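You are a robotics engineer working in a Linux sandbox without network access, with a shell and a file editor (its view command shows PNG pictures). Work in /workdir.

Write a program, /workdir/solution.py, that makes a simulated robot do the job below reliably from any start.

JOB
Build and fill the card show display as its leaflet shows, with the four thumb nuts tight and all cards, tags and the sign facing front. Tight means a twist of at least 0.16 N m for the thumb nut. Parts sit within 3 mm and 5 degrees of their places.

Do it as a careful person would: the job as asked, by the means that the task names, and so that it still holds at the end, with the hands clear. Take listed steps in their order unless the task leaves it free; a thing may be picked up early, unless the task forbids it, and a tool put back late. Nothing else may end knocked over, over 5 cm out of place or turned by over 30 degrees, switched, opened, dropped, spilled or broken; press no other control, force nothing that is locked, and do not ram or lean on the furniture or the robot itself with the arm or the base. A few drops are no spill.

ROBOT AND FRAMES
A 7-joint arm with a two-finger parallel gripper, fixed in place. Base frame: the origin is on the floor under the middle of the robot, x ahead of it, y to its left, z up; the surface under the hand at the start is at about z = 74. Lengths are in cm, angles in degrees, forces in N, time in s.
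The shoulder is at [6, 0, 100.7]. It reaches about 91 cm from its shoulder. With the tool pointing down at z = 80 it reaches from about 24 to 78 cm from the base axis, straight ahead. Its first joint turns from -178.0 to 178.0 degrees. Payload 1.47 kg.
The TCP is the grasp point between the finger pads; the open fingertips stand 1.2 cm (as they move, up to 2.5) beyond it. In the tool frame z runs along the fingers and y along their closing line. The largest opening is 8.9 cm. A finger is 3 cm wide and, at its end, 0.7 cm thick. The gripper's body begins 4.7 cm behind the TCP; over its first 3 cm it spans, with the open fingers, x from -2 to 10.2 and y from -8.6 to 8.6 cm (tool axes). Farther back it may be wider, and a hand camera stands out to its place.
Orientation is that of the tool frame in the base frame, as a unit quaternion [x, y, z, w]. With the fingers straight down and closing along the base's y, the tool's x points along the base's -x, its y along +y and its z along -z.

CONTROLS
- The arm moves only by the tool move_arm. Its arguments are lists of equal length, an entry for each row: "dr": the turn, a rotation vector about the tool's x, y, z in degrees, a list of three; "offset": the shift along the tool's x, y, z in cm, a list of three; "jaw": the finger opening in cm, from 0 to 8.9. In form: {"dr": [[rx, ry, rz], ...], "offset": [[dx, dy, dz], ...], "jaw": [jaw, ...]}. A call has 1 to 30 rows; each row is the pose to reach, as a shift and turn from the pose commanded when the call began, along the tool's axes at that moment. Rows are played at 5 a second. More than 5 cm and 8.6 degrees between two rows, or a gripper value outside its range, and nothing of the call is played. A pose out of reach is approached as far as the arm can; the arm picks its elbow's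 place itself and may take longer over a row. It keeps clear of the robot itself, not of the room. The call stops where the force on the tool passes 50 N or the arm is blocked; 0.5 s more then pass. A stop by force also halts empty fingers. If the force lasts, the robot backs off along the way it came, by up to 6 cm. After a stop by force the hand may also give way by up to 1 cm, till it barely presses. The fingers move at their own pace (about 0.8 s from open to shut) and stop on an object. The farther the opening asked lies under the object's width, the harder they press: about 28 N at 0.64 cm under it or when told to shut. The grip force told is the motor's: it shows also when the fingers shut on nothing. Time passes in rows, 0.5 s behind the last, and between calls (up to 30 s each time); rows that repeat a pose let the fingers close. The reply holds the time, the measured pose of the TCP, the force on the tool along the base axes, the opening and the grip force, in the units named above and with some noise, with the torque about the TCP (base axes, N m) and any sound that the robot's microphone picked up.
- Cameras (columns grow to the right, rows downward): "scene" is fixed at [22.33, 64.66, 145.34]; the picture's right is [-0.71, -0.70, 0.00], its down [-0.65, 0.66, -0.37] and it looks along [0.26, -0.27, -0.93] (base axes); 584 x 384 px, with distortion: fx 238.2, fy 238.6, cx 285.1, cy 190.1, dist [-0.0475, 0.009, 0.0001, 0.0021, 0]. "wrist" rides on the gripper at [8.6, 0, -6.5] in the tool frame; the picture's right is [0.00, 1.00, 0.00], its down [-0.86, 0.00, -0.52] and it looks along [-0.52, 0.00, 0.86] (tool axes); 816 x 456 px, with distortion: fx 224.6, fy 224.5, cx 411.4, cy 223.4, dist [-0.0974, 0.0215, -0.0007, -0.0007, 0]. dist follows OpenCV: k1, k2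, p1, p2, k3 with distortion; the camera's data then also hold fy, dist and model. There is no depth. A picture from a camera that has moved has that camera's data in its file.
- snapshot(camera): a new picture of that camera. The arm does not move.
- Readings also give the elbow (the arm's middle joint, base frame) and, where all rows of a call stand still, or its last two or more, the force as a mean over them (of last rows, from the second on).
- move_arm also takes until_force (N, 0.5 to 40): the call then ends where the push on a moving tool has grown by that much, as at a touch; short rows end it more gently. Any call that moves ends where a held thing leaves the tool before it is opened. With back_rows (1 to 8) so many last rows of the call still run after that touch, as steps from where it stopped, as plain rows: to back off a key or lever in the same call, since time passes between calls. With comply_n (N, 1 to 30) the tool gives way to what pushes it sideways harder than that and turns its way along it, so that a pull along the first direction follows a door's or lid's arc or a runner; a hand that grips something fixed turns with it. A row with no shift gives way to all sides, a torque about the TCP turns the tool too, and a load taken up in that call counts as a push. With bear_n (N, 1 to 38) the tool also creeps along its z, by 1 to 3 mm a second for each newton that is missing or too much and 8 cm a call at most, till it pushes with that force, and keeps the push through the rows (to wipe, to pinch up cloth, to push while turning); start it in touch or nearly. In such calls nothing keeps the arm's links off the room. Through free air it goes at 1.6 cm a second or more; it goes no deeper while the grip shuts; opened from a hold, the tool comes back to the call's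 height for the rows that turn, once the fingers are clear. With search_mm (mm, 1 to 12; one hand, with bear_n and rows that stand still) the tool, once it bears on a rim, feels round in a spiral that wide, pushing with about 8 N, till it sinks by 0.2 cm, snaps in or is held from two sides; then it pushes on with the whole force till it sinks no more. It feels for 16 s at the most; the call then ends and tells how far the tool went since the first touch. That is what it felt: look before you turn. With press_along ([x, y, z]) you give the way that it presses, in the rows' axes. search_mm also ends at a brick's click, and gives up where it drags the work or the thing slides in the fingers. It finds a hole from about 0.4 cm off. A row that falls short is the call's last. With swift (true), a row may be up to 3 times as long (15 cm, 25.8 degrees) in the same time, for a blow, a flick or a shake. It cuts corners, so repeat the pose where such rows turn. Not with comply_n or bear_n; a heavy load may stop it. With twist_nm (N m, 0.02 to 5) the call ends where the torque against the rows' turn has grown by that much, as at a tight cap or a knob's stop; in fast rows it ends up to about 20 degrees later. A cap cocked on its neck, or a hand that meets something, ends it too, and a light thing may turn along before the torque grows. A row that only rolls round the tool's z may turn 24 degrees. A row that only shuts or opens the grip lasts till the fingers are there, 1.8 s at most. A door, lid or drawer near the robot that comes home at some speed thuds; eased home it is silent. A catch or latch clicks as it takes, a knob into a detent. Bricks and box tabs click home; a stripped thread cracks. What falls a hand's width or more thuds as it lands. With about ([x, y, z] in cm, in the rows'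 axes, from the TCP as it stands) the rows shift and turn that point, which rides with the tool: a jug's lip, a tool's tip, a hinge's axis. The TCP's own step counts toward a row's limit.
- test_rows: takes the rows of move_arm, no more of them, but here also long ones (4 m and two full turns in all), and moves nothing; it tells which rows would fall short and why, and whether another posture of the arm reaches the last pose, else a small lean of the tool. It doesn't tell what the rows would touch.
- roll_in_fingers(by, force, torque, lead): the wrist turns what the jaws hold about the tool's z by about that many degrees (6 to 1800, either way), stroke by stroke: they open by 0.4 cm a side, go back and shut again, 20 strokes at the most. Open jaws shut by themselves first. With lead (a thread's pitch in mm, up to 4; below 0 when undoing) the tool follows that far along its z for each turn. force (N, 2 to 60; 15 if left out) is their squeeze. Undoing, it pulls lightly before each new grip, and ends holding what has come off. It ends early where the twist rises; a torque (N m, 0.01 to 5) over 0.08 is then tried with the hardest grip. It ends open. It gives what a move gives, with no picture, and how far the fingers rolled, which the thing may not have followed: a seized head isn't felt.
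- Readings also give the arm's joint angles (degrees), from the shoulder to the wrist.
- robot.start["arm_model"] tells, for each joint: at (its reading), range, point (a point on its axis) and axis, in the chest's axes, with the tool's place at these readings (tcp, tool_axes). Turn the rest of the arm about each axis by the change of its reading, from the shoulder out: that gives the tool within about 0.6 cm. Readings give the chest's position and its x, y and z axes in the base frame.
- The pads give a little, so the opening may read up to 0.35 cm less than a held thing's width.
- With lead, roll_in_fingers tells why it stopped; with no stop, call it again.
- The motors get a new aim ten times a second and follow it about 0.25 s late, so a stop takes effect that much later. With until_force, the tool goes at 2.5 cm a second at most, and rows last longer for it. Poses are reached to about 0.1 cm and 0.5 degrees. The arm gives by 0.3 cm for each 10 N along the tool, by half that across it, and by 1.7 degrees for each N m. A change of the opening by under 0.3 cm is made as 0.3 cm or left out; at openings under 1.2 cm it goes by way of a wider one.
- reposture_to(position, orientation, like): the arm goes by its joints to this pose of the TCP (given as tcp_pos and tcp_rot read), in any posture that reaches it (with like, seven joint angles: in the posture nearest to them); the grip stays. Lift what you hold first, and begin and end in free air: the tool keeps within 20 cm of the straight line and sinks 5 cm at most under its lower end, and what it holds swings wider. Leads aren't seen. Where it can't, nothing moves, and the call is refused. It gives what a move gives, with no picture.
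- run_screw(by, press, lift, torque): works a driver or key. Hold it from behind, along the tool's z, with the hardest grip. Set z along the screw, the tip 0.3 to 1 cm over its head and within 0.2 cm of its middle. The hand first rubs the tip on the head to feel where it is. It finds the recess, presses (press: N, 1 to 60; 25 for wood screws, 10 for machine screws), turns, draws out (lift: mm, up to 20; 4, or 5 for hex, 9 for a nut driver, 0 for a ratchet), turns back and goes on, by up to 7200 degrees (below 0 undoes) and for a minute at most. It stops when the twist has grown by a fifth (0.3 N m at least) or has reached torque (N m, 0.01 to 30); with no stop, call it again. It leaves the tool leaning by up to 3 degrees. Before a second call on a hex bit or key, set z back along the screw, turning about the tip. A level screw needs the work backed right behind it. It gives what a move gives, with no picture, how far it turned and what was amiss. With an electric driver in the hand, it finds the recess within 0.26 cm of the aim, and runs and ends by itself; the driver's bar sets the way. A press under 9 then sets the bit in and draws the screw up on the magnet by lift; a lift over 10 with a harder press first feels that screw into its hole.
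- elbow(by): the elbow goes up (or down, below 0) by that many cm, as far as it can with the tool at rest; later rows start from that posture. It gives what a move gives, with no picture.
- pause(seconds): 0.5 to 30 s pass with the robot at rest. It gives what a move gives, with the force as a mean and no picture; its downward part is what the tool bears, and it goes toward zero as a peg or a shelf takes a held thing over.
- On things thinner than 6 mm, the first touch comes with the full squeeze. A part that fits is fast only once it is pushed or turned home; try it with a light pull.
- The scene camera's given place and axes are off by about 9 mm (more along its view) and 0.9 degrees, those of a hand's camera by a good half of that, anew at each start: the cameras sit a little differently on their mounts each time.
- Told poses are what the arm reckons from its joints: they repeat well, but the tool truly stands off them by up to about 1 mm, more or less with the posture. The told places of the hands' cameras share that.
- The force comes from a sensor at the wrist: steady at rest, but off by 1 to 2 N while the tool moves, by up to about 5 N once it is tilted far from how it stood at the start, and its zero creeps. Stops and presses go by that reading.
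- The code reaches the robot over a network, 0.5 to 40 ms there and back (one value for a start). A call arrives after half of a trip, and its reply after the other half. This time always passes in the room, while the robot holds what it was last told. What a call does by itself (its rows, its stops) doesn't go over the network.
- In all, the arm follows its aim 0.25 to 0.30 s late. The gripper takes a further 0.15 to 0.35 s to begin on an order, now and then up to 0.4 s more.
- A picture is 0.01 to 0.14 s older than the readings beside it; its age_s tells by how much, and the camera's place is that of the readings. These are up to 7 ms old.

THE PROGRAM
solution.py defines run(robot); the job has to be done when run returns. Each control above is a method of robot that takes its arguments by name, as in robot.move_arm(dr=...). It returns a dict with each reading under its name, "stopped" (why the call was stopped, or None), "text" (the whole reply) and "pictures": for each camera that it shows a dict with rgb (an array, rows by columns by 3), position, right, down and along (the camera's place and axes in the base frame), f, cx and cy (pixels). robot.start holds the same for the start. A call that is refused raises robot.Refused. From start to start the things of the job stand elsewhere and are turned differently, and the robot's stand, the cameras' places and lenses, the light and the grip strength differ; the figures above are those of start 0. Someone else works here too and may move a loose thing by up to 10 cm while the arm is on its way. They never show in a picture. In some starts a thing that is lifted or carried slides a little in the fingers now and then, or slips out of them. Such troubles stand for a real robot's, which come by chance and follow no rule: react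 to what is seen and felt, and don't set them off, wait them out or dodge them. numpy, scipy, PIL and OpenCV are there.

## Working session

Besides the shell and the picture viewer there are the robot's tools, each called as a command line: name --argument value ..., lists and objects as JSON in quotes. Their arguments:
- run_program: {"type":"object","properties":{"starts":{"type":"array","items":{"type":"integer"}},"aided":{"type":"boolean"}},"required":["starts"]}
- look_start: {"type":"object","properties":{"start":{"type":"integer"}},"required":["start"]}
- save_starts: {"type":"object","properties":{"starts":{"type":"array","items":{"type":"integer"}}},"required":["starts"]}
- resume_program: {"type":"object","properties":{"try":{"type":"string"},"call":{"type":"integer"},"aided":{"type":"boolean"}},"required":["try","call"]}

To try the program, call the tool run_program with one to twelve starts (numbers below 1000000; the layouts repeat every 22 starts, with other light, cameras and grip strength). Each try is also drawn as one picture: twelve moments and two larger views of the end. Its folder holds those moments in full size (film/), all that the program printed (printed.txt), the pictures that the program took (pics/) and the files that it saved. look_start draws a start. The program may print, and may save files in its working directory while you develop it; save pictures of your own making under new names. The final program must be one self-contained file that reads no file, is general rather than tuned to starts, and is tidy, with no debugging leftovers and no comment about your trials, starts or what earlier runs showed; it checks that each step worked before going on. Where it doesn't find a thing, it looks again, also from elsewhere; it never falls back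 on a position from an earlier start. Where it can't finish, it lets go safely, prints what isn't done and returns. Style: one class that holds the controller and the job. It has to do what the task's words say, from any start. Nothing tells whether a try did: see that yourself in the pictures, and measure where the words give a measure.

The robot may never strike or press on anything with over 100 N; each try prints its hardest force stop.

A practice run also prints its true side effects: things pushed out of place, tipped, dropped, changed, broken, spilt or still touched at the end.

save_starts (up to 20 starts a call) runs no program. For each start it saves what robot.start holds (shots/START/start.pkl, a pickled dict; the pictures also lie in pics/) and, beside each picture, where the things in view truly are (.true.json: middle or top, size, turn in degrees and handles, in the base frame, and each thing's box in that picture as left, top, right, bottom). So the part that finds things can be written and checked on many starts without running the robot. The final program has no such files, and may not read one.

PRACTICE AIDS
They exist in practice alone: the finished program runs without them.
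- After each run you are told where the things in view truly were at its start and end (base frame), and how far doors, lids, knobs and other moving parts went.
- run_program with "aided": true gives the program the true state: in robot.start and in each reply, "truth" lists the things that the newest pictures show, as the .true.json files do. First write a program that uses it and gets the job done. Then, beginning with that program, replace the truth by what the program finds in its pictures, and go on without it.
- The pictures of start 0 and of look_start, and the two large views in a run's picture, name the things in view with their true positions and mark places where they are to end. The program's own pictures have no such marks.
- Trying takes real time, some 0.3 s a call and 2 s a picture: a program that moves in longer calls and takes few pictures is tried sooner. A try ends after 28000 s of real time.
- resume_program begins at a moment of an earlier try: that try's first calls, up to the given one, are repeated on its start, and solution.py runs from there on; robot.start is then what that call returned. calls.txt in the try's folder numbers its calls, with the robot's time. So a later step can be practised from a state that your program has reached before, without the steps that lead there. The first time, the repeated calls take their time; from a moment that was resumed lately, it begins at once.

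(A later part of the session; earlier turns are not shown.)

```bash
cd /workdir && cat src/40_vision* src/50_find*
```

```text
    # ------------------------------------------------------------------ pictures

    def look(self):
        """A picture of the hand camera, taken at rest."""
        self.call("pause", seconds=0.5)
        return self.make_view(self.call("snapshot", camera="wrist")["pictures"]["wrist"])

    def make_view(self, picture):
        told = self.pose(*picture["position"])
        told[:3, :3] = Rotation.from_matrix(
            np.transpose([picture[axis] for axis in ("right", "down", "along")])).as_matrix()
        image = cv2.GaussianBlur(np.asarray(picture["rgb"], np.float32), (0, 0), 0.6)
        grain = np.median(norm(image[1:, ::4] - image[:-1, ::4], axis=2))
        return SimpleNamespace(
            told=told, image=image, faint=max(4.0, 2.2 * grain), edge_maps={},
            focal=np.array([picture["f"], picture.get("fy", picture["f"])]),
            middle=np.array([picture["cx"], picture["cy"]]) - 0.5, dist=picture.get("dist", np.zeros(5)),
            tool=self.tool(), opening=self.opening(), held=self.held, grip=self.grip)

    def camera(self, view):
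        return view.told @ self.mount_error

    def project(self, view, points):
        """Pixels of points; those beside or behind the camera land far outside the picture."""
        local = self.carry(inv(self.camera(view)), points)
        depth = np.maximum(local[..., 2], 1e-6)
        x, y = local[..., 0] / depth, local[..., 1] / depth
        k1, k2, p1, p2, k3 = view.dist
        r2 = np.minimum(x * x + y * y, 5.0)
        scale = 1.0 + r2 * (k1 + r2 * (k2 + r2 * k3))
        bent = np.stack([x * scale + 2 * p1 * x * y + p2 * (r2 + 2 * x * x),
                         y * scale + p1 * (r2 + 2 * y * y) + 2 * p2 * x * y], -1)
        return np.where((r2 < 5.0)[..., None], bent * view.focal + view.middle, -1e4)

    @staticmethod
    def sample(image, pixels):
        pixels = np.asarray(pixels, np.float32)
        return cv2.remap(image, pixels[..., 0], pixels[..., 1], cv2.INTER_LINEAR)

    def hidden(self, view, points, thing):
        """Which points the hand, the thing itself or other known things hide."""
        placed = [(self.hand_boxes(view.opening)[:-1], view.tool), (thing.shape.boxes, thing.pose)]
        placed += [(t.shape.boxes, view.tool @ view.grip if t is view.held else t.pose)
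                   for t in self.things if all(t is not own for own in (thing, self.lost, *thing.members))]
        middle, axes, half = self.solids(placed)
        half = half - 0.03
        half[:len(placed[0][0])] += [0.15, 0.06, 0.15]
        eye = np.einsum("bki,bk->bi", axes, self.camera(view)[:3, 3] - middle)[:, None]
        rays = (points[None] - middle[:, None]) @ axes - eye
        rays[np.abs(rays) < 1e-9] = 1e-9
        near, far = (-half[:, None] - eye) / rays, (half[:, None] - eye) / rays
        enter, leave = np.minimum(near, far).max(2), np.maximum(near, far).min(2)
        return ((enter < leave) & (enter < 1.0) & (enter > 0.0)).any(0)

    def seen_edges(self, thing, view):
        """A thing's edge samples that a view shows: points, pixels, normals and bright sides."""
        eye = self.carry(inv(thing.pose), self.camera(view)[:3, 3])
        edges = [thing.shape.edges]
        for *foot, height, radius in thing.shape.posts:
            toward = (eye - foot) * [1.0, 1.0, 0.0]
            span = max(norm(toward), 1.01 * radius)
            toward, cosine = toward / span, radius / span
            for side in (1.0, -1.0):
                rim = foot + radius * (cosine * toward
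                                       + side * np.sqrt(1 - cosine ** 2) * np.cross(Z, toward))
                edges.append(self.line(rim, rim + height * Z, toward, -toward, (9.0, 9.0)))
        edges = np.vstack(edges)
        sight = eye - edges[:, :3]
        span = norm(sight, axis=1)
        facing = np.c_[(sight * edges[:, 6:9]).sum(1), (sight * edges[:, 9:12]).sum(1)] / span[:, None]
        thin = (facing * edges[:, 12:14]).min(1) * view.focal[0] / span < 2.5
        endwise = np.abs((sight * edges[:, 3:6]).sum(1)) / span > 0.985
        edges = edges[(facing.max(1) > 0.02) & ~((facing.min(1) > 0.0) & thin) & ~endwise]
        points = self.carry(thing.pose, edges[:, :3])
        pixels = self.project(view, points)
        keep = ((pixels > 4.0) & (pixels < np.array(view.image.shape[1::-1]) - 5.0)).all(1)
        keep[keep] = ~self.hidden(view, points[keep], thing)
        edges, points, pixels = edges[keep], points[keep], pixels[keep]
        along = self.project(view, points + 0.01 * edges[:, 3:6] @ thing.pose[:3, :3].T) - pixels
        normals = along[:, ::-1] * [-1.0, 1.0] / np.maximum(norm(along, axis=1), 1e-9)[:, None]
        outward = self.project(view, points + 0.01 * edges[:, 9:12] @ thing.pose[:3, :3].T) - pixels
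        return points, pixels, normals, -np.sign((outward * normals).sum(1)) * edges[:, 14]

    def nearest_edges(self, view, pixels, normals, bright, radius):
        """How far along each normal the picture has an edge, and that edge's contrast."""
        steps = np.arange(-radius - 1.0, radius + 1.01, 0.25)
        lines = pixels[:, None] + steps[None, :, None] * normals[:, None]
        along = (normals[:, ::-1] * [-1.0, 1.0])[:, None]
        profiles = sum(self.sample(view.image, lines + k * along) for k in (-1.0, 0.0, 1.0)) / 3.0
        slopes, steps = profiles[:, 4:] - profiles[:, :-4], steps[2:-2]
        contrast = norm(slopes, axis=2) * (slopes.sum(2) * bright[:, None] >= 0.0)
        inner = contrast[:, 1:-1]
        peaks = inner * ((inner >= contrast[:, 2:]) & (inner > contrast[:, :-2]))
        best = (np.sqrt(peaks) * np.exp(-0.85 * (steps[1:-1] / radius) ** 2)).argmax(1)
        index = np.arange(len(best))
        before, peak, after = (contrast[index, best + k] for k in range(3))
        nudge = np.clip(0.5 * (before - after) / np.minimum(before - 2 * peak + after, -1e-6), -0.5, 0.5)
        return steps[best + 1] + 0.25 * nudge, peaks[index, best]

    @staticmethod
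    def edge_field(image, faint, blur):
        """Edge strength (at most 1) and doubled edge direction, as two channels."""
        gx, gy = (cv2.Sobel(image, cv2.CV_32F, *order, scale=0.125) for order in ((1, 0), (0, 1)))
        xx, yy, xy = (cv2.GaussianBlur(product.sum(2), (0, 0), 0.7) for product in (gx * gx, gy * gy, gx * gy))
        field = np.dstack([xx - yy, 2 * xy]) / (xx + yy + (1.5 * faint) ** 2)[..., None]
        return cv2.GaussianBlur(field.astype(np.float32), (0, 0), blur)

    # ------------------------------------------------------------------ fitting

    def sweep(self, thing, views, reach, count, about=None, blur=1.0):
        """Moves a thing to the best pose on a grid of shifts and turns of the frame about."""
        about = thing.pose if about is None else about
        grid = [np.linspace(-r, r, n) if r else [0.0] for r, n in zip(reach, count)]
        steps = np.stack(np.meshgrid(*grid, indexing="ij"), -1).reshape(-1, 6)
        moves = about @ self.twists(steps) @ inv(about)
        score, total = np.zeros(len(moves)), 1
        for view in views:
            points, _, normals, _ = self.seen_edges(thing, view)
            skip = 1 + len(points) // 150
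            points, normals = points[::skip], normals[::skip]
            if blur not in view.edge_maps:
                view.edge_maps[blur] = self.edge_field(view.image, view.faint, blur)
            doubled = np.c_[normals[:, 0] ** 2 - normals[:, 1] ** 2, 2 * normals.prod(1)]
            total += len(points)
            for first in range(0, len(moves) * bool(len(points)), 2000):
                part = moves[first:first + 2000]
                moved = points @ part[:, :3, :3].transpose(0, 2, 1) + part[:, None, :3, 3]
                found = self.sample(view.edge_maps[blur], self.project(view, moved))
                score[first:first + 2000] += (found * doubled).sum((1, 2))
        score = score / total - 0.01 * norm(steps / np.maximum(reach, 1e-6), axis=1)
        thing.pose = moves[score.argmax()] @ thing.pose

    def fit(self, thing, views, spread, about=None, radii=(2.5, 1.5, 1.5), calibrate=False):
        """Fits a thing's pose to its edges; spread is how far it may be off in the frame about."""
        about = thing.pose.copy() if about is None else about
        spread = np.r_[spread, [0.8] * 3 * calibrate, [1.0] * 3 * calibrate]
        first_pose, first_error, state = thing.pose, self.mount_error, np.zeros(len(spread))
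        for radius in radii:
            slopes, misses, weights = [np.zeros((0, len(state)))], [[]], [[]]
            for view in views:
                points, pixels, normals, bright = self.seen_edges(thing, view)
                if not len(points):
                    continue
                offsets, contrast = self.nearest_edges(view, pixels, normals, bright, radius)
                pull = np.stack([((self.project(view, points + 0.01 * axis) - pixels) * normals).sum(1)
                                 for axis in (X, Y, Z)], 1) / 0.01
                columns = []
                for frame, sign in [(about, 1.0)] + [(self.camera(view), -1.0)] * calibrate:
                    local, arm = sign * pull @ frame[:3, :3], self.carry(inv(frame), points)
                    columns += [local, np.radians(np.cross(arm, local))]
                slopes.append(np.hstack(columns))
                misses.append(offsets)
                weights.append((contrast > view.faint) * np.minimum(1.0, contrast / 25.0) / 0.6 ** 2)
            slopes, misses, weights = np.vstack(slopes), np.hstack(misses), np.hstack(weights)
            step = np.zeros(len(state))
            for softness in (0.6, 0.35, 0.25):
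                trust = weights / (1.0 + ((misses - slopes @ step) / (softness * radius)) ** 2)
                step = np.linalg.solve(slopes.T @ (slopes * trust[:, None]) + np.diag(spread ** -2.0),
                                       slopes.T @ (trust * misses) - state / spread ** 2)
            state += step
            thing.pose = about @ self.twists(state[:6]) @ inv(about) @ first_pose
            if calibrate:
                self.mount_error = first_error @ self.twists(state[6:])
        return self.support(thing, views)

    def support(self, thing, views, crosswise=False):
        """The share of a thing's visible edges that the pictures bear out.

        With crosswise, only the edges count that fix the thing along its length.
        """
        if crosswise:
            edges, thing = thing.shape.edges, self.probe(thing)
            thing.shape = SimpleNamespace(**{**vars(thing.shape), "edges": edges[np.abs(edges[:, 3]) < 0.7]})
        found, total = 0.0, 0
        for view in views:
            points, pixels, normals, bright = self.seen_edges(thing, view)
            if len(points):
                offsets, contrast = self.nearest_edges(view, pixels, normals, bright, 1.5)
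                _, other = self.nearest_edges(view, pixels, normals[:, ::-1] * [-1.0, 1.0], 0.0 * bright, 0.5)
                found += ((np.abs(offsets) < 0.8) & (contrast > np.maximum(view.faint, 1.5 * other))).sum()
                total += len(points)
        return found / max(total, 5 if crosswise else 20)

    def spots(self, shape, foot, views, middle, radius, turns, cell, count):
        """The likeliest poses of a shape that stands at height foot, from its tops' edges."""
        level = shape.edges[np.abs(shape.edges[:, 5]) < 0.1]
        tops = {top: level[np.abs(level[:, 2] - top) < 0.01]
                for top in (shape.boxes[0, 1, 2], shape.boxes[:, 1, 2].max())}
        tops = {top: edges for top, edges in tops.items() if len(edges)}
        size = fft.next_fast_len(int(2 * (radius + norm(level[:, :2], axis=1).max()) / cell) + 2)
        ticks = (np.arange(2 * size) - size - 0.5) * cell / 2
        spectra = {}
        for (number, view), top in itertools.product(enumerate(views), tops):
            pixels = self.project(view, np.stack(np.broadcast_arrays(
                middle[0] + ticks[None], middle[1] + ticks[:, None], foot + top), -1))
            inside = self.sample(np.ones(view.image.shape[:2], np.float32), pixels) > 0.99
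            field = self.edge_field(self.sample(view.image, pixels), view.faint, 1.2)
            field *= cv2.erode(inside.astype(np.uint8), np.ones((9, 9), np.uint8))[..., None]
            field = cv2.resize(field, (size, size), interpolation=cv2.INTER_AREA)
            spectra[number, top] = fft.fft2(field[..., 0] + 1j * field[..., 1])
        best, best_turn = np.full((size, size), -1.0), np.zeros((size, size))
        for turn in turns:
            turned, templates = self.pose(yaw=turn)[:2, :2].T, {}
            for top, edges in tops.items():
                cells = np.rint(edges[:, :2] @ turned / cell).astype(int) % size
                template = np.zeros((size, size), np.complex64)
                np.add.at(template, (cells[:, 1], cells[:, 0]), -((edges[:, 3:5] @ turned) @ [1, 1j]) ** 2)
                templates[top] = np.conj(fft.fft2(template))
            for number in range(len(views)):
                score = fft.ifft2(sum(spectra[number, top] * templates[top] for top in tops)).real
                best_turn[score > best] = turn
                best = np.maximum(best, score)
        ticks = (np.arange(size) - size / 2) * cell
        best[np.hypot(ticks[None], ticks[:, None]) > radius] = -1.0
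        poses = []
        for _ in range(count):
            row, column = np.unravel_index(best.argmax(), best.shape)
            poses.append(self.pose(middle[0] + ticks[column], middle[1] + ticks[row], foot,
                                   best_turn[row, column]))
            best[np.hypot(ticks[None] - ticks[column], ticks[:, None] - ticks[row]) < 5 * cell] = -1.0
        return poses

    def settle(self, thing, views, slack=0.6, turn=3.0):
        """Refits an upright thing that is within slack and turn of where it is thought to be."""
        count = 2 * int(np.ceil(slack / 0.15)) + 1
        self.sweep(thing, views, (slack, slack, 0, 0, 0, turn), (count, count, 1, 1, 1, 2 * int(turn) + 1))
        return self.fit(thing, views, (0.3, 0.3, 0.04, 0.1, 0.1, 2.0))

    # ------------------------------------------------------------------ finding things

    def overhead(self, bearing, distance=50.0):
        return self.hand(self.around(bearing, distance, SURVEY_HEIGHT), bearing + 180.0, 25.0)

    def survey(self, shift=0.0):
        """Pictures of the whole table from above."""
        views = []
        for bearing in (25.0, 70.0, -20.0):
            self.travel(self.overhead(bearing + shift, 50.0 - abs(shift) / 3.0))
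            views.append(self.look())
        return views

    def best_view(self, thing, views):
        return max(views, key=lambda view: len(self.seen_edges(thing, view)[0])
                   / norm(self.camera(view)[:3, 3] - thing.pose[:3, 3]))

    def stock(self, tray):
        """The parts that stand in a tray's holders."""
        holders = {"kit tray": [("side", SIDE_HOLDERS, 90.0)], "plinth": [], "card tray": [
            ("card", CARD_HOLDERS, 0.0), ("tag", TAG_HOLDERS, 0.0), ("sign", [SIGN_HOLDER], 0.0)]}
        return [self.new_thing(kind, tray.pose @ self.pose(x, y, TRAY_TOP, yaw))
                for kind, places, yaw in holders[tray.kind] for x, y in places]

    def locate(self, whole, views, middle, radius):
        """The pose of the plinth or a tray with all it carries, or None."""
        found = []

        def weigh(pose):
            whole.pose = pose
            view = self.best_view(whole, views)
            self.settle(whole, [view], 0.9)
            found.append((self.fit(whole, [view], (0.5, 0.5, 0.5, 0.7, 0.7, 2.0)), len(found), whole.pose))

        others = [self.named[kind] for kind in STATIONS if kind in self.named and kind != whole.kind]
        for pose in self.spots(whole.shape, self.table, views, middle, radius, range(0, 360, 4), 0.4, 6):
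            if all(norm(pose[:2, 3] - other.pose[:2, 3]) > 18.0 for other in others):
                weigh(pose)
                weigh(pose @ self.pose(yaw=180.0))
        if found and whole.kind == "card tray":
            likeliest = max(found)[2]
            for slots in (-2, -1, 1, 2):
                weigh(likeliest @ self.pose(y=4.6 * slots))
        self.log("station", whole.kind, np.sort([f[0] for f in found])[::-1][:5])
        if not found or max(found)[0] < (0.7 if len(whole.members) == 1 else 0.5):
            return None
        return self.level(max(found)[2], self.table)

    def search(self, thing):
        """Finds a thing anew that isn't where it was, first close by and then farther out."""
        self.log("SEARCH", thing.name or thing.kind)
        point = thing.pose[:3, 3]
        for radius, distance, turns in ((14.0, 32.0, (-60.0, 60.0)), (30.0, 38.0, (0.0, 120.0, -120.0))):
            views = [self.view_of(point, distance, turn, 10.0) for turn in turns]
            if thing.kind in STATIONS:
                pose = self.locate(self.group(thing, self.carried(thing)), views, point, radius)
            else:
                thing.pose = self.shifted(thing.pose, -100.0 * Z)
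                parts = self.loose_parts(thing.kind, views, point, radius, 1)
                thing.pose = self.shifted(thing.pose, 100.0 * Z)
                pose = parts[0].pose if parts else None
            if pose is not None:
                self.relocate(thing, pose)
                return
        raise RuntimeError(f"the {thing.name or thing.kind} can't be found")

    def level(self, pose, height):
        return self.pose(*pose[:2, 3], height, self.yaw_of(pose))

    def find_leaflet(self, views):
        """The leaflet leans back behind the work; it matters as an obstacle."""
        trays = [self.named[kind].pose for kind in ("card tray", "kit tray")]
        middle, row = (trays[0][:3, 3] + trays[1][:3, 3]) / 2, trays[1][:3, 3] - trays[0][:3, 3]
        foot = self.pose(*middle, np.degrees(np.arctan2(row[1], row[0]))) @ self.pose(y=17.0)
        leaflet = self.new_thing("leaflet", foot @ self.pose(roll=-LEAFLET_LEAN))
        self.sweep(leaflet, views, (24.0, 14.0, 0, 0, 0, 24.0), (49, 29, 1, 1, 1, 17), foot, 2.5)
        foot = self.level(leaflet.pose, self.table)
        self.sweep(leaflet, views, (1.5, 1.5, 0, 0, 0, 3.0), (11, 11, 1, 1, 1, 7), foot)
        support = self.fit(leaflet, views, (1.0, 1.0, 0.3, 3.0, 0.3, 2.0), foot)
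        self.log("leaflet", support, self.between(self.pose(*middle, self.yaw_of(trays[1])), leaflet.pose))
        return leaflet

    def vantage(self, point, distance, turn=0.0, tilt=20.0):
        """A free tool pose whose camera looks at point; with turn 0 it faces the robot."""
        tool = self.hand(point, self.bearing(self.pose(*point)) + 180.0 + turn, tilt)
        camera = tool @ self.mount
        tool = self.within_reach(self.shifted(tool, point - distance * camera[:3, 2] - camera[:3, 3]))
        while self.distance(tool) < 26.0:
            tool = self.shifted(tool, 0.05 * (tool[:3, 3] - self.shoulder) * [1.0, 1.0, 0.0])
        while tool[2, 3] < SURVEY_HEIGHT and self.clearance([tool], self.jaw, self.load())[0] < 3.0:
            tool = self.within_reach(self.shifted(tool, Z))
        return tool

    def view_of(self, point, distance, turn=0.0, tilt=20.0):
        self.travel(self.vantage(point, distance, turn, tilt))
        return self.look()

    def calibrate(self):
        """Finds how the camera sits on its mount, from views of the plinth from all sides."""
        plinth = self.named["plinth"]
        for _ in range(3):
            views = []
            for turn, tilt, distance in ((-125.0, 15.0, 24.0), (-45.0, 0.0, 21.0), (45.0, 32.0, 27.0),
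                                         (125.0, 10.0, 22.0)):
                views.append(self.view_of(plinth.pose[:3, 3], distance, turn, tilt))
            self.mount_error = np.eye(4)
            self.settle(plinth, views[-1:], 1.5)
            plinth.pose = self.level(plinth.pose, self.table)
            self.fit(plinth, views, (1.0, 1.0, 0.05, 0.1, 0.1, 2.0), radii=(12.0, 8.0, 5.0, 3.0, 2.0, 1.5, 1.5),
                     calibrate=True)
            supports = [self.support(plinth, [view]) for view in views]
            self.log("calibrate", np.array(supports), self.between(np.eye(4), self.mount_error), plinth.pose[:3, 3])
            if min(supports) > 0.65:
                self.table = plinth.pose[2, 3]
                for thing in self.standing(plinth):
                    thing.pose = self.shifted(thing.pose, (self.table - TABLE) * Z)
                return
            self.search(plinth)
        raise RuntimeError("the camera can't be calibrated on the plinth")

    def loose_parts(self, kind, views, middle, radius, count):
        """The rails or nuts that lie about middle, best first, with their support."""
        shape, found = self.shapes[kind], []
        turns, cell = (range(0, 180, 3), 0.3) if kind == "rail" else ([0.0], 0.15)
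        for foot in (self.table + TRAY_TOP, self.table):
            for pose in self.spots(shape, foot, views, middle, radius, turns, cell, 2 * count + 2):
                thing = self.new_thing(kind, pose)
                found.append((self.refit(thing, views, rough=True), len(found), thing))
        parts = []
        self.log("loose", kind, np.sort([f[0] for f in found])[::-1][:12])
        for support, _, thing in sorted(found, reverse=True):
            others = parts + [t for t in self.standing() if t.kind == kind]
            if kind == "nut" and abs(thing.pose[2, 3] - self.ground(thing.pose)) > 0.4:
                continue
            if support > 0.55 and all(norm(thing.pose[:2, 3] - t.pose[:2, 3]) > 2.2 for t in others):
                parts.append(thing)
        return parts[:count]

    def ground(self, pose):
        """The height of the tray or the table under a pose."""
        for kind in ("kit tray", "card tray"):
            if (np.abs(self.between(self.named[kind].pose, pose)[:2]) < (12.0, 15.0)).all():
                return self.table + TRAY_TOP
        return self.table

    def refit(self, thing, views, rough=False):
        """Fits a standing thing anew; a loose rail may lie askew on the tray's rim."""
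        if thing.kind == "rail" and thing.carrier is None:
            top = thing.pose @ self.pose(z=2.2)
            if rough:
                self.sweep(thing, views, (0.6, 0.6, 0.6, 0, 3.0, 2.0), (5, 7, 5, 1, 5, 5), top)
                self.sweep(thing, views, (0, 0.2, 0.2, 15.0, 0, 0), (1, 5, 5, 11, 1, 1), thing.pose @ self.pose(z=2.2))
            return self.fit(thing, views, (0.4, 0.4, 0.3, 5.0, 1.5, 2.0) if rough else (0.3, 0.3, 0.1, 1.0, 0.3, 1.0),
                            radii=(3.0, 2.5, 1.5, 1.5))
        return self.settle(thing, views, 0.6 if rough else 0.3, 0.0 if thing.kind == "nut" else 2.0)

    def colour(self, thing, views):
        """The colour along a card's or a tag's top and upper rim."""
        length, thickness, height = SIZES[thing.kind]
        points = self.carry(thing.pose, np.array([(x * length, y * thickness, height - drop)
                                                  for x in np.linspace(-0.4, 0.4, 9)
                                                  for y, drop in ((0.0, 0.0), (-0.5, 0.2))]))
        return np.median(np.vstack([self.sample(view.image, self.project(view, points[None]))[0]
                                    for view in views]), axis=0)

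    def take_stock(self, kind):
        """Looks at a tray from close by."""
        tray = self.named[kind]
        views = [self.view_of(tray.pose[:3, 3] + 3.0 * Z, 31.0, turn, 10.0) for turn in (-65.0, 65.0)]
        if not self.align(tray, views, 1.2):
            self.search(tray)
            return self.take_stock(kind)
        return views

    def align(self, station, views, slack=0.45):
        """Refits the plinth or a tray with what stands firm on it; tells whether it is where it was."""
        self.relocate(station, self.level(station.pose, self.table))
        whole = self.group(station, [part for part in self.carried(station)
                                     if station.kind != "plinth" or part.kind in ("side", "rail", "nut")])
        self.settle(whole, views, slack, 2.0)
        support = self.fit(whole, views, (0.2, 0.2, 0.1, 0.1, 0.1, 1.0), radii=(1.5, 1.5))
        self.log("  align", station.name, support, self.support(whole, views, True), self.between(station.pose, whole.pose))
        if support > 0.45:
            self.relocate(station, whole.pose)
        return support > 0.45

    def find_lost(self):
        """Finds the part that fell."""
        part = self.lost
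        point = np.r_[part.pose[:2, 3], self.table + 3.0]
        self.jaw = OPEN
        views = [self.view_of(point, 27.0, turn, 10.0) for turn in (-100.0, 0.0, 100.0)]
        for kind in STATIONS:
            if norm(self.named[kind].pose[:3, 3] - point) < 25.0:
                self.align(self.named[kind], views, 1.2)
        found = []
        for carrier, slot in part.slots:
            probe = self.new_thing(part.kind, carrier.pose @ slot @ self.pose(z=0.9))
            if norm(probe.pose[:2, 3] - point[:2]) < 15.0:
                middle = probe.pose @ self.pose(z=SIZES[part.kind][2] / 2)
                self.sweep(probe, views, (2.4, 0.6, 1.2, 5.0, 30.0, 0), (17, 5, 9, 3, 21, 1), middle, 1.5)
                support = self.fit(probe, views, (0.5, 0.3, 0.5, 3.0, 3.0, 1.0), middle, (3.0, 2.5, 1.5, 1.5))
                off = self.between(carrier.pose @ slot, probe.pose)
                self.log("  fallen", support, self.support(probe, views, True), off, self.chk(probe))
                off *= [1.0, 0.0, 1.0, 0.0, 1.0, 0.0] if abs(off[3]) < 5.0 else 1.0
                sits = norm(off[:3]) < 0.35 and norm(off[3:]) < 2.5
                found.append((support, len(found), carrier, carrier.pose @ slot @ self.twists(off * (not sits))))
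        if part.kind in ("rail", "nut"):
            for other in self.loose_parts(part.kind, views, point, 20.0, 1):
                found.append((self.support(other, views), len(found), None, other.pose))
        if not found or max(found)[0] < 0.55:
            raise RuntimeError("it fell and can't be found")
        part.carrier, part.pose, self.lost = *max(found)[2:], None

    def explore(self):
        """Finds the plinth, the trays and every part."""
        self.unwind(25.0)
        for shift in (0.0, 20.0, -20.0):
            views = self.survey(shift)
            for kind in [kind for kind in STATIONS if kind not in self.named]:
                station = self.new_thing(kind, np.eye(4))
                station.pose = self.locate(self.group(station, self.stock(station)), views,
                                           self.around(30.0, 28.0, 0.0), 72.0)
                if station.pose is not None:
                    self.add_thing(station, kind)
            if len(self.named) == 3:
                break
        else:
            raise RuntimeError("the plinth and the two trays weren't all found")
        for kind in ("card tray", "kit tray"):
            for part in self.stock(self.named[kind]):
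                self.add_thing(part).carrier = self.named[kind]
        self.add_thing(self.find_leaflet(views))
        self.calibrate()
        self.name_by_colour(self.take_stock("card tray"))
        views = self.take_stock("kit tray")
        for kind, count in (("rail", 2), ("nut", 4)):
            for part in self.loose_parts(kind, views, self.named["kit tray"].pose[:3, 3], 24.0, count):
                self.add_thing(part)
                self.log(kind, self.support(part, views), self.between(self.named["kit tray"].pose, part.pose), part.pose[:3, 3])
```

```bash
cd /workdir && cat src/60_hand* && cat dev/r1.py dev/debug.py dev/build.sh
```

```text
    # ------------------------------------------------------------------ grasps

    def grasps(self, kind):
        """Ways to hold a part: a cost, the tool's pose in the part's frame, the opening before."""
        length, thickness, height = SIZES[kind]
        tip, ways = self.fingertip(thickness), []
        if kind == "nut":
            ways = [(4.0 * abs(x), self.hand((0.0, 0.0, 0.25 + tip), heading) @ self.pose(x))
                    for heading in range(0, 360, 15) for x in (0.0, 0.7, -0.7)]
        for heading, sign in ((0.0, 1.0), (180.0, -1.0)) * (kind != "nut"):
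            if kind == "side":
                ways += [(abs(lean) / 5.0, self.hand((2.7, 0.0, 5.9), heading, sign * lean) @ self.pose(z=1.5 - tip))
                         for lean in (0, 10, -10, 20, -20)]
            elif kind == "rail":
                ways += [(abs(x) + 4.0 * (z > 1.0), self.hand((x, 0.0, z + tip), heading))
                         for x in (0.0, 1.5, -1.5, 3.0, -3.0) for z in (0.45, 1.4)]
            elif kind == "card":
                for lean in (0, 10, -10, 20, -20, 30, -30, 45, -45, 60, -60, 75, -75):
                    pads = self.hand((2.5 * np.sin(np.radians(lean)), 0.0, height - 1.6 - abs(lean) / 75.0),
                                     heading, sign * lean)
                    if sign * lean <= 10:
                        ways.append((abs(lean) / 6.0, pads @ self.pose(z=1.5 - tip)))
            else:
                for lean in (0, 10, -10, 20, -20, 30, -30):
                    low = GRIP_HEIGHT[kind] + 1.5 * abs(np.sin(np.radians(lean)))
                    ways.append((abs(lean) / 4.0, self.hand((0.0, 0.0, low), heading, sign * lean)
                                 @ self.pose(z=-tip)))
        return [(cost + extra, grasp, max(1.8, thickness + spare))
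                for cost, grasp in ways for extra, spare in ((0.0, 1.6), (2.0, 0.8))]

    def strain(self, tool, part, opening):
        """How awkward it is to take or leave a part at a tool pose; infinite if it can't be."""
        stretch = max(self.stretch(self.shifted(tool, 2.5 * Z)), self.stretch(tool @ self.pose(z=-4.0)))
        if stretch > ARM_SPAN - 0.3:
            return np.inf
        shut = self.clearance([tool], SIZES[part.kind][1], but=[part])[0]
        gaps = self.clearance([tool, self.shifted(tool, 0.9 * Z)], opening, but=[part])
        angles = self.posture(tool)
        if min(shut, gaps[0]) < 0.1 or angles is None:
            return np.inf
        return (6.0 * max(0.0, 1.0 - gaps[1]) + max(0.0, abs(angles[6]) - 145.0) / 15.0
                + max(0.0, angles[3] - 140.0) / 4.0 + abs(angles[6]) / 200.0 + 0.7 * max(0.0, stretch - ARM_SPAN + 3.0))

    def seat_strain(self, tool, part):
        """The strain of leaving a part; a nut's strokes should swing the camera past the robot."""
        strain = self.strain(tool, part, self.release_opening(part))
        return strain + (abs(self.wrist_roll(tool) + 90.0) / 10.0 if part.kind == "nut" else 0.0)

    def best_grasp(self, part, seats, start=None):
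        """The cheapest grasp that takes a part to one of seats: cost, grasp and opening."""
        start = part.pose if start is None else start
        best = np.inf, None, None
        for cost, grasp, opening in sorted(self.grasps(part.kind), key=lambda way: way[0]):
            if cost < best[0]:
                cost += self.strain(start @ grasp, part, opening)
            if cost < best[0] and seats:
                cost += min(self.seat_strain(seat @ grasp, part) for seat in seats)
            if cost < best[0]:
                best = cost, grasp, opening
        return best

    @staticmethod
    def release_opening(part):
        return max(1.8, SIZES[part.kind][1] + 1.0)

    # ------------------------------------------------------------------ seats

    def stud(self, side, level):
        x, z = STUDS[level == "upper"]
        return self.carry(self.named[side + " side"].pose, np.array([x, 0.0, z]))

    def seat(self, step):
        """The pose in which a step's part ends, from where its carriers are now."""
        name, kind, carrier, x, y = step
        base = self.named[carrier].pose
        if kind == "side":
            return base @ self.pose(x, y, PLINTH_TOP - ENTRY[kind], 90.0)
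        if kind == "rail":
            left, right = (self.stud(side, name.split()[0]) for side in ("left", "right"))
            return self.pose(*(left + right) / 2, np.degrees(np.arctan2(*(right - left)[1::-1])))
        if kind == "nut":
            level, side, _ = name.split()
            return self.pose(*self.stud(side, level) + SIZES["rail"][2] * Z)
        return base @ self.pose(x, y, PLINTH_TOP - ENTRY[kind])

    def twins(self, kind, pose):
        """The poses that are as good as this one."""
        count = {"rail": 2, "nut": 24}.get(kind, 1)
        return [pose @ self.pose(yaw=360.0 * i / count) for i in range(count)]

    # ------------------------------------------------------------------ taking and setting down

    def update(self, thing, views, rough=False):
        """Refits a standing thing, with all it carries; tells whether it is where it was."""
        probe = self.probe(thing)
        support = self.refit(probe, views, rough)
        moved = self.between(thing.pose, probe.pose)
        self.log("  update", thing.name or thing.kind, support, self.support(probe, views, True), moved)
        if support < 0.5 or self.support(probe, views, crosswise=True) < 0.35 or norm(moved[:2]) > 0.9:
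            return False
        self.relocate(thing, probe.pose)
        return True

    def watch(self, view):
        """Refits a held rail or nut in the fingers, where it may have slid."""
        probe = self.probe(self.held)
        probe.pose = view.tool @ self.grip
        if self.held.kind == "rail":
            self.sweep(probe, [view], (0.4, 0, 1.0, 0, 3.0, 0), (5, 1, 11, 1, 7, 1), blur=1.5)
            support = self.fit(probe, [view], (0.1, 0.05, 0.2, 0.2, 1.0, 0.2))
        else:
            self.sweep(probe, [view], (0, 0, 0.8, 0, 0, 0), (1, 1, 17, 1, 1, 1))
            support = self.fit(probe, [view], (0.1, 0.05, 0.1, 0.1, 0.1, 0.1))
        self.log("  watch", support, self.support(probe, [view], True), self.between(view.tool @ self.grip, probe.pose), self.chk())
        if support > 0.5 and self.held.kind == "rail":
            self.grip = inv(view.tool) @ probe.pose

    def end_shift(self, views, reach):
        """How far a held flat part lies along itself from where it is thought to be.

        The camera sees it edge-on. Its outermost corner is the edge that stays put in all views.
        """
        part = self.held
        eye = self.carry(inv(self.grip) @ inv(views[0].tool), self.camera(views[0])[:3, 3])
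        corners = part.shape.edges[np.abs(part.shape.edges[:, 4]) > 0.9, :3] * [1.0, 0.0, 1.0]
        corner = corners[np.argmax(np.sign(eye[0]) * (corners[:, 0] - eye[0]) / (eye[2] - corners[:, 2]))]
        shifts = np.arange(-reach, reach + 0.01, 0.02)
        points = corner + shifts[:, None, None] * X + np.linspace(-0.3, 0.3, 5)[:, None] * SIZES[part.kind][1] * Y
        contrasts = []
        for view in views:
            pixels = self.project(view, self.carry(view.tool @ self.grip, points))
            ahead, behind = (self.sample(view.image, pixels + [0.0, row]).mean(1) for row in (1.0, -1.0))
            contrasts.append(norm(ahead - behind, axis=1))
        score = np.prod(contrasts, axis=0) ** (0.5 / len(views)) * np.min(contrasts, axis=0) ** 0.15
        return shifts[np.argmax(score * np.exp(-0.5 * (shifts / reach) ** 2))]

    def approach(self, part, seats):
        """Brings the open hand over a part and makes sure of its place; gives the grasp."""
        for _ in range(3):
            _, grasp, opening = self.best_grasp(part, seats)
            if grasp is None:
                raise RuntimeError("it can't be grasped where it is")
            self.log("pick", part.name, grasp[:3, 3], np.degrees(np.arcsin(-grasp[0, 2])), opening)
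            self.jaw = opening
            back = part.shape.boxes[:, 1, 2].max() - grasp[2, 3] + 5.5
            self.travel(self.within_reach(part.pose @ grasp @ self.pose(z=-back)))
            view = self.look()
            if part.carrier is None:
                if self.update(part, [view], rough=True):
                    return grasp
                self.search(part)
            elif self.align(self.station_of(part), [view]):
                self.log("  own", self.support(part, [view]))
                return grasp
            else:
                self.search(self.station_of(part))
        raise RuntimeError("it isn't where it is seen")

    def station_of(self, thing):
        return thing if thing.carrier is None else self.station_of(thing.carrier)

    def pick(self, part, seats):
        grasp = self.approach(part, seats)
        goal, thickness = part.pose @ grasp, SIZES[part.kind][1]
        self.travel(goal @ self.pose(z=-(SIZES[part.kind][2] - grasp[2, 3] + 3.3)))
        if self.move(goal, 0.4, until_force=6.0):
            raise RuntimeError("the fingers met something")
        self.home_in(goal)
        self.set_jaw(0.0)
        self.log("  gripped", self.opening(), *self.fm(), self.between(goal, self.tool()), np.array(self.now["joint angles"]))
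        if not 0.9 * thickness - 0.08 < self.opening() < thickness + 0.15:
            raise RuntimeError("the fingers missed it")
        if part.carrier is not None and not part.slots:
            part.slots = [(part.carrier, inv(part.carrier.pose) @ part.pose)]
        slip = self.between(np.eye(4), inv(self.tool()) @ part.pose @ grasp) * [1.0, 0.0, 1.0, 0.0, 1.0, 0.0]
        self.held, self.grip, part.carrier = part, self.twists(slip) @ inv(grasp), None
        self.slide((HOLDER_DEPTH.get(part.kind, 0.5) + 0.8) * Z, 0.2, comply_n=2.0)
        self.log("  lifted", self.opening(), *self.fm(), self.chk())

    def above(self, seat, height, x=0.0, y=0.0):
        """The tool's pose that holds the part over a seat."""
        return seat @ self.pose(x, y, height) @ inv(self.grip)

    def height_over(self, seat):
        return self.between(seat, self.tool() @ self.grip)[2]

    def hover(self, seat, carrier, entry):
        """Brings the held part over seat(), as seen from there; gives that seat."""
        part, station = self.held, self.station_of(carrier)
        twin = min(self.twins(part.kind, np.eye(4)),
                   key=lambda twin: self.seat_strain(seat() @ twin @ inv(self.grip), part))
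        for _ in range(3):
            self.travel(self.within_reach(self.above(seat() @ twin, entry + 8.0)))
            if self.align(station, [self.look()]):
                break
            self.search(station)
        else:
            raise RuntimeError(f"the {station.name} isn't where it is seen")
        self.travel(self.above(seat() @ twin, entry + 1.8))
        view = self.look()
        self.log("  held", self.chk())
        if part.kind in ("rail", "nut"):
            self.watch(view)
        self.align(station, [view], 0.15)
        if carrier.kind == "rail":
            self.update(carrier, [view])
        return seat() @ twin

    def feel_rim(self, seat, entry):
        """Touches down beside the slot; gives how far the part has slid down in the fingers."""
        self.home_in(self.above(seat, entry + 1.8, y=RIM_ASIDE), 0.15, 0.6)
        if not self.slide(-2.3 * Z, 0.08, until_force=3.0):
            raise RuntimeError("the slot's rim isn't felt")
        slid = self.height_over(seat) - entry
        self.log("  rim", slid)
        self.grip = inv(self.tool()) @ self.shifted(self.tool() @ self.grip, -slid * Z)
        return slid

    def square_up(self, seat, entry, slid):
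        """Lets a part that touches down beside its slot settle on its foot, and grips it anew."""
        part, self.held = self.held, None
        self.set_jaw(SIZES[part.kind][1] + 0.3)
        self.slide(-max(slid, 0.0) * Z, 0.2, until_force=4.0)
        self.set_jaw(0.0)
        self.held = part
        self.grip = inv(self.tool()) @ self.shifted(self.tool() @ self.grip, (entry - self.height_over(seat)) * Z)
        views = []
        for height, aside in ((0.8, 0.9), (3.0, 0.0)):
            self.home_in(self.above(seat, entry + height, y=aside), 0.15, 0.6)
            views.append(self.look())
        shift = self.end_shift(views, 0.6 + abs(slid) * SIZES[part.kind][2] / SIZES[part.kind][0] * 2.0)
        self.log("  squared", shift, self.chk())
        self.grip = self.grip @ self.pose(x=shift)

    def tap_in(self, seat, entry, taps, home):
        """Taps the held part round its seat till it goes in, and pushes it down to home."""
        for x, y in taps:
            self.slide(max(0.0, entry + 0.35 - self.height_over(seat)) * Z, 0.2, comply_n=2.0)
            self.home_in(self.above(seat, entry + 0.35, x, y), 0.07, 0.25 if self.held.kind == "rail" else 0.35)
            over = self.between(seat, self.tool() @ self.grip)
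            self.slide(-0.9 * Z, 0.05, until_force=4.5)
            self.log("  tap", (x, y), over[:2], self.height_over(seat) - entry)
            if self.height_over(seat) < entry - 0.13:
                self.slide(-(self.height_over(seat) + 0.5) * Z, 0.1, until_force=6.5, comply_n=2.0)
                self.log("  home", self.between(seat, self.tool() @ self.grip), *self.fm())
                if self.height_over(seat) < home:
                    return True
        self.slide((entry + 0.35 - self.height_over(seat)) * Z, 0.2, comply_n=2.0)
        return False

    def slot_in(self, seat, entry):
        """Stands the held side, card, tag or sign in its slot."""
        for attempt, count in enumerate((9, 25, 25)):
            slid = self.feel_rim(seat, entry)
            if attempt or slid > 0.45:
                self.square_up(seat, entry, slid)
                self.feel_rim(seat, entry)
            if self.tap_in(seat, entry, TAPS[:count], 0.25):
                return
        raise RuntimeError("it doesn't go into its slot")

    def start_nut(self, seat):
        """Sets the held nut on the first turn of its stud."""
        if not self.tap_in(seat, ENTRY["nut"], TAPS[:9], NUT_START + 0.17):
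            self.home_in(self.above(seat, ENTRY["nut"] + 0.3))
            self.rows(np.zeros((3, 6)), bear_n=8.0, search_mm=4.0)
            self.log("  search", self.between(seat, self.tool() @ self.grip))
            if self.height_over(seat) > NUT_START + 0.2:
                raise RuntimeError("it doesn't go onto its stud")

    def tighten(self, nut):
        """Rolls a started nut down its stud, and makes sure that it takes the twist."""
        self.set_jaw(SIZES["nut"][1] + 1.0)
        self.home_in(self.hand(nut.pose[:3, 3] + (0.85 + self.fingertip(2.4)) * Z, self.heading_of(self.aim)))
        for _ in range(5):
            reply = self.call("roll_in_fingers", by=1800.0, force=15.0, torque=NUT_TWIST, lead=1.0)
            self.log("  roll", reply["text"].split("]]")[-1].split("\n"), self.between(nut.pose, self.tool()))
            if reply["stopped"]:
                self.set_jaw(0.0)
                tight = self.move(self.aim @ self.pose(yaw=12.0), twist_nm=0.18)
                self.log("  tight", tight, *self.fm())
                self.set_jaw(SIZES["nut"][1] + 1.0)
                if tight:
                    return
        raise RuntimeError("it doesn't get tight")

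    def release(self, part):
        """Opens a little first, so that the fingers steady the part, and draws the hand back."""
        self.held = None
        if part.kind in UPRIGHT:
            self.set_jaw(SIZES[part.kind][1] + 0.3)
            self.call("pause", seconds=0.5)
        self.set_jaw(self.release_opening(part))
        self.move(self.within_reach(self.aim @ self.pose(z=-7.0 if part.kind == "side" else -4.0)), 1.0)

    def stance(self, part, views):
        """How a part that should stand in its seat is off it, and how well that is seen."""
        probe, pivot = self.probe(part), part.pose @ self.pose(z=ENTRY[part.kind] / 2)
        lean = 7.0 * (part.kind in UPRIGHT)
        self.sweep(probe, views, (0, 0.15, 0.6 * (not lean), lean, 0, 0), (1, 3, 9, 15, 1, 1), pivot)
        support = self.fit(probe, views, (0.1, 0.08, 0.15, 0.1 + lean / 3.5, 0.3, 0.5), pivot)
        self.log("  stance", part.name, support, self.between(part.pose, probe.pose), self.chk(part))
        return self.between(part.pose, probe.pose), support

    def straighten(self, part):
        """Stands a part upright that leans in its slot, between fingers that don't quite shut."""
        for _ in range(3):
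            off, support = self.stance(part, [self.look()])
            if support < 0.35:
                raise RuntimeError("it isn't seen in its place")
            if abs(off[3]) < UPRIGHT.get(part.kind, np.inf):
                return
            self.set_jaw(SIZES[part.kind][1] + 2.4)
            goal = part.pose @ self.pose(y=off[1] - np.radians(off[3]) * ENTRY[part.kind] / 2) @ inv(self.grip)
            if self.move(goal, 0.5, until_force=5.0):
                raise RuntimeError("the fingers met something")
            self.home_in(goal)
            self.release(part)

    def place(self, step):
        name, kind = step[:2]
        part, carrier = self.held, self.named[step[2]]
        seat = self.hover(lambda: self.seat(step), carrier, ENTRY[kind])
        if kind == "nut":
            self.start_nut(seat)
        elif kind != "rail":
            part.slots = part.slots[:1] + [(carrier, inv(carrier.pose) @ seat)]
            self.slot_in(seat, ENTRY[kind])
        elif not self.tap_in(seat, ENTRY[kind], TAPS, 0.3):
            raise RuntimeError("it doesn't go onto its studs")
        self.named[name], part.name, part.carrier, part.pose = part, name, carrier, self.seat(step)
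        if kind == "nut":
            self.held = None
            self.tighten(part)
        self.release(part)
        self.straighten(part)

    def park(self, card, seats):
        """Moves a card that can only be reached aslant to a nearer slot of its rack."""
        tray = self.named["card tray"]
        slots = [self.pose(x, y, TRAY_TOP) for x, y in CARD_HOLDERS]
        free = [slot for slot in slots
                if all(norm((tray.pose @ slot - t.pose)[:3, 3]) > 2.0 for t in self.standing())]
        slot = min(free, key=lambda slot: self.best_grasp(card, [tray.pose @ slot])[0]
                   + self.best_grasp(card, seats, tray.pose @ slot)[0])
        self.pick(card, [tray.pose @ slot])
        card.slots.append((tray, slot))
        seat = self.hover(lambda: tray.pose @ slot, tray, HOLDER_DEPTH["card"])
        self.slot_in(seat, HOLDER_DEPTH["card"])
        card.pose, card.carrier, card.slots = seat, tray, []
        self.release(card)

    def name_by_colour(self, views):
        for kind in ("card", "tag"):
            parts = [t for t in self.things if t.kind == kind]
            names = [name for name in COLOURS if name.endswith(kind)]
            seen, known = np.array([self.colour(p, views) for p in parts]), np.array([COLOURS[n] for n in names])
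            seen, known = (np.log(c + 20.0) - np.log(c + 20.0).mean(1, keepdims=True) for c in (seen, known))
            for i, j in zip(*linear_sum_assignment(norm(seen[:, None] - known[None], axis=2))):
                parts[i].name = names[j]
            self.log("colours", [p.name for p in parts])

    def attempt(self, step):
        name, kind = step[:2]
        if self.lost is not None:
            self.find_lost()
        if self.held is None:
            if np.abs(self.now["joint angles"])[[2, 4]].max() > 60.0:
                self.unwind(self.bearing(self.tool()))
            seats = [] if kind == "nut" else self.twins(kind, self.seat(step))
            parts = [t for t in self.things if t.kind == kind and t.name in (None, name)]
            part = min(parts, key=lambda t: self.best_grasp(t, seats)[0])
            if kind == "card" and self.best_grasp(part, seats)[1] is None:
                self.park(part, seats)
            self.pick(part, seats)
        self.place(step)

    def back_off(self):
        """Frees the hand after something went wrong."""
        if self.held is None and self.lost is None:
            self.set_jaw(min(OPEN, self.opening() + 1.2 * (self.jaw == 0.0)))
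        self.move(self.within_reach(self.shifted(self.tool(), 4.0 * Z)), 1.0)

    def do(self, step):
        self.log("STEP", step[0])
        for tries_left in range(3, -1, -1):
            try:
                return self.attempt(step)
            except RuntimeError as trouble:
                self.log("RETRY", trouble, self.trouble())
                if not tries_left:
                    raise
                self.back_off()
def run(robot):
    b=Dbg(robot)
    try:
        b.explore(); b.save('explored')
        for st in STEPS: b.do(st); b.save(st[0].replace(' ','_'))
        b.unwind(25.0); b.look(); b.log('END',[(t['name'][:6],t['tilt']) for t in b.now.get('truth') or [] if t['tilt']>1])
    except Exception: b.log('FAIL',traceback.format_exc()); print(traceback.format_exc()[-100:])


import pickle, time, os, sys, traceback
class Dbg(DisplayBuilder):
    nview=0
    def log(s,*a):
        with open('log.txt','a') as f: print('[%.0f]'%s.now['clock'],*[np.array2string(x,precision=2,suppress_small=True,max_line_width=250) if isinstance(x,np.ndarray) else (round(float(x),3) if isinstance(x,(float,np.floating)) else x) for x in a],file=f)
    ncall=0
    def call(s,control,**a):
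        try: r=super().call(control,**a)
        except RuntimeError as e:
            with open('rec.pkl','ab') as f: pickle.dump((control,a,str(e)),f)
            raise
        s.ncall+=1
        with open('rec.pkl','ab') as f:
            if s.ncall==1: pickle.dump(dict(s.robot.start),f)
            pickle.dump((control,a,dict(r,held=s.held and (s.held.kind,s.held.name,s.grip),jaw=s.jaw,mount_error=s.mount_error,table=s.table,world=s.world() if control=='snapshot' else None)),f)
        with open('calls.log','a') as f:
            print(s.ncall,control,sys._getframe(2).f_code.co_name,{k:(v if k not in('dr','offset','jaw') else (len(v),np.round(v[-1],2).tolist())) for k,v in a.items()},'|',' ; '.join(l for l in r['text'].split('\n') if not l.startswith(('chest','elbow','joints allow'))),file=f)
        return r
    def save(s,tag):
        d={k:v for k,v in s.__dict__.items() if k not in('robot','now')}
        pickle.dump(d,open('state_%s.pkl'%tag,'wb')); s.log('SAVED',tag,'call',s.ncall)
    @classmethod
    def resume(cls,robot,path):
        s=cls.__new__(cls); s.__dict__.update(pickle.load(open(path,'rb'))); s.robot=robot; s.now=robot.start; s.ncall=0; return s
    def true(s,word,near=None):
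        L=[t for t in s.now.get('truth') or [] if word in t['name']]
        if not L: return None
        near=s.tool()[:3,3] if near is None else near
        return min(L,key=lambda t:norm(np.array(t['centre'])-near))
    WORD={'side':'stepped','rail':'rail','nut':'nut','card':'card slab','tag':'tag','sign':'sign'}
    def chk(s,part=None):
        pose=s.tool()@s.grip if part is None else part.pose; part=part or s.held
        c=s.carry(pose,np.array([0,0,part.shape.boxes[:,1,2].max()/2])); t=s.true(s.WORD[part.kind],c)
        if not t: return 'T:-'
        d=(np.array(t['centre'])-[0,0,TABLE-s.table]-c)@pose[:3,:3]
        return 'T:%.1f %.1f %.1f tilt %d%s'%(*d,t['tilt'],' !!' if norm(d)>.4 or t['tilt']>2 else '')
    def world(s):
        ix=lambda c: None if c is None else [i for i,t in enumerate(s.things) if t is c][0]
        return [(t.kind,t.name,t.pose,ix(t.carrier),t is s.held,t is s.lost) for t in s.things]
    nt=0
    def trouble(s):
        s.nt+=1; s.save('retry%d'%s.nt); return [(t['name'],t['centre'],t['yaw'],t['tilt']) for t in s.now.get('truth') or [] if t['tilt']>8 and 'rail' not in t['name']]
    def fm(s): return np.array(s.now.get('mean force',s.now['wrist_force'])),np.array(s.now['moment'])
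#!/bin/bash
# usage: build.sh [extra dev file]
cd /workdir; cat src/*.py > dev/main.py
if [ -n "$1" ]; then cat dev/main.py dev/debug.py "$@" > solution.py; else grep -v '^ *self\.log(' dev/main.py > solution.py; fi
python3 -c "import ast;ast.parse(open('solution.py').read())"
```

```bash
cd /workdir && ls; cat dev/sum.sh dev/lg.sh dev/cl.sh dev/off.py dev/ed.py; ls -d */016* 2>/dev/null; df -h /workdir | tail -1; nproc
```

```text
dev
pics
runs
shots
solution.py
src
start0
view
#!/bin/bash
# sum.sh prefix : the troubles of each run
cd /workdir; for d in runs/$1*; do echo "== ${d#runs/} taps: $(awk '/STEP/{if(n)printf "%d ",n; n=0} / tap /{n++} END{print n}' $d/log.txt)"; grep -e STEP -e RETRY -e FAIL -e SEARCH -e fallen -e squared -e ' search ' -e END -e Error $d/log.txt | awk '/STEP/{s=$0; sub(/.*STEP /,"",s); next} {print s": "$0}' | sed -e 's/Traceback.*//;s/  */ /g;s/\[ /[/g;s/ \]/]/g;s/\([ [-]\)0\./\1./g' | cut -c1-170 | head -${2:-12}; done
#!/bin/bash
# lg.sh run pattern [end pattern]
sed -n "/$2/,/${3:-ZZZZ}/p" /workdir/runs/$1/log.txt | grep -v -e '^ ' | sed -e 's/  */ /g;s/\[ /[/g;s/ \]/]/g;s/stopped in row.*//;s/\([ [-]\)0\./\1./g' | cut -c1-200
#!/bin/bash
# cl.sh run from to
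sed -n "$2,$3p" /workdir/runs/$1/calls.log | grep -v -e ' pause ' -e ' snapshot ' | sed -e 's/tcp_rot[^;]*;//' -e 's/joint angles[^;]*//' -e "s/'offset'/o/;s/'dr'/r/;s/'jaw'/j/;s/move_arm //;s/wrist_force/F/;s/moment/M/;s/gripper_width/w/;s/finger_force/ff/;s/tcp_pos/p/;s/clock/t/" | cut -c1-${4:-420}
import sys,pickle,json,time; sys.path.insert(0,'/workdir/dev')
import os; os.system('cat /workdir/src/*.py > /workdir/dev/main.py')
from main import *
np.set_printoptions(precision=2,suppress=True,linewidth=200)
class Fake:
    class Refused(Exception): pass
    def __init__(s,st): s.start=st
MOUNT=np.eye(4); MOUNT[:3,:3]=np.array([[0,1,0],[-.856,0,-.517],[-.517,0,.856]]).T; MOUNT[:3,3]=[8.625,0,-6.455]
def mk(s): return DisplayBuilder(Fake(pickle.load(open(f'/workdir/shots/{s%22}/start.pkl','rb'))))
def vw(b,path):
    v=b.make_view(pickle.load(open(path,'rb'))['pictures']['wrist']); v.tool=v.told@inv(MOUNT); return v
def truth(s):
    th={}
    for c in ('scene','wrist'):
        for t in json.load(open(f'/workdir/shots/{s%22}/pics/000_{c}.true.json'))['things']: th[(t['name'],tuple(t['centre']))]=t
    return list(th.values())
def draw(b,view,things,size=(800,450),crop=None):
    U=[];G=[]
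    for t in things:
        P,uv,n,br=b.seen_edges(t,view)
        if len(P):
            o,c=b.nearest_edges(view,uv,n,br,1.5); U.append(uv); G.append((abs(o)<.8)&(c>view.faint))
    U=np.vstack(U+[np.zeros((0,2))]);G=np.hstack(G+[[]])
    lo,hi=(np.maximum(U.min(0)-12,0),np.minimum(U.max(0)+12,[816,456])) if len(U) and crop is None else (np.array([0,0]),np.array([816,456])) if crop in (None,'all') else (np.array(crop[:2]),np.array(crop[2:]))
    k=min(size[0]/(hi[0]-lo[0]),size[1]/(hi[1]-lo[1]))
    im=cv2.warpAffine(np.clip(view.image[...,::-1],0,255).astype(np.uint8),np.array([[k,0,-k*lo[0]],[0,k,-k*lo[1]]],float),size,flags=cv2.INTER_CUBIC)
    for a,g in zip(U,G): cv2.circle(im,tuple(np.round((a-lo)*k).astype(int)),1,(0,255,0) if g else (0,0,255),-1)
    return im
def sheet(ims,cols=2,name='a'):
    ims=list(ims)
    while len(ims)%cols: ims.append(ims[0]*0)
    cv2.imwrite(f'/workdir/view/{name}.png',np.vstack([np.hstack(ims[i:i+cols]) for i in range(0,len(ims),cols)]))

DisplayBuilder.log=lambda s,*a: print(*[np.round(x,2) if isinstance(x,(np.ndarray,float)) else x for x in a])
def records(run):
    R=[]
    with open(f'/workdir/runs/{run}/rec.pkl','rb') as f:
        while True:
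            try: R.append(pickle.load(f))
            except EOFError: return R
def load(run):
    """builder and views (by call number)"""
    R=records(run); b=DisplayBuilder(Fake(R[0])); V={}
    for i,(c,a,r) in enumerate(R[1:],1):
        if isinstance(r,str): continue
        if 'tcp_pos' in r: b.now=r
        if c=='snapshot' and 'wrist' in r['pictures']: V[i]=b.make_view(r['pictures']['wrist']); V[i].truth=r.get('truth')
    return b,V
def raw(v,size=(800,447)): return cv2.resize(np.clip(v.image[...,::-1],0,255).astype(np.uint8),size)
def tr(run,name,lo=0,hi=9999):
    last=None
    for i,x in enumerate(records(run)[1:],1):
        r=x[2]
        if lo<=i<=hi and not isinstance(r,str) and r.get('truth'):
            t=[(t['centre'],t['yaw'],t['tilt']) for t in r['truth'] if name in t['name']]
            if t!=last: print(i,x[0],r.get('clock'),r.get('tcp_pos'),t)
            last=t
def sub(p,*pairs):
    p='/workdir/src/'+p if '/' not in p else p
    s=open(p).read()
    for a,b in zip(pairs[::2],pairs[1::2]):
        assert a in s,(p,a)
        s=s.replace(a,b)
    open(p,'w').write(s)
def cut(p,start,end,new):
    p='/workdir/src/'+p if '/' not in p else p
    s=open(p).read(); a=s.index(start); b=s.index(end,a+1) if end else len(s)
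    open(p,'w').write(s[:a]+new+s[b:])
runs/016_start100
runs/016_start102
runs/016_start103
runs/016_start107
runs/016_start108
runs/016_start109
runs/016_start110
runs/016_start111
runs/016_start112
runs/016_start113
/dev/vda        252G  5.1G   77G   7% /
2
```

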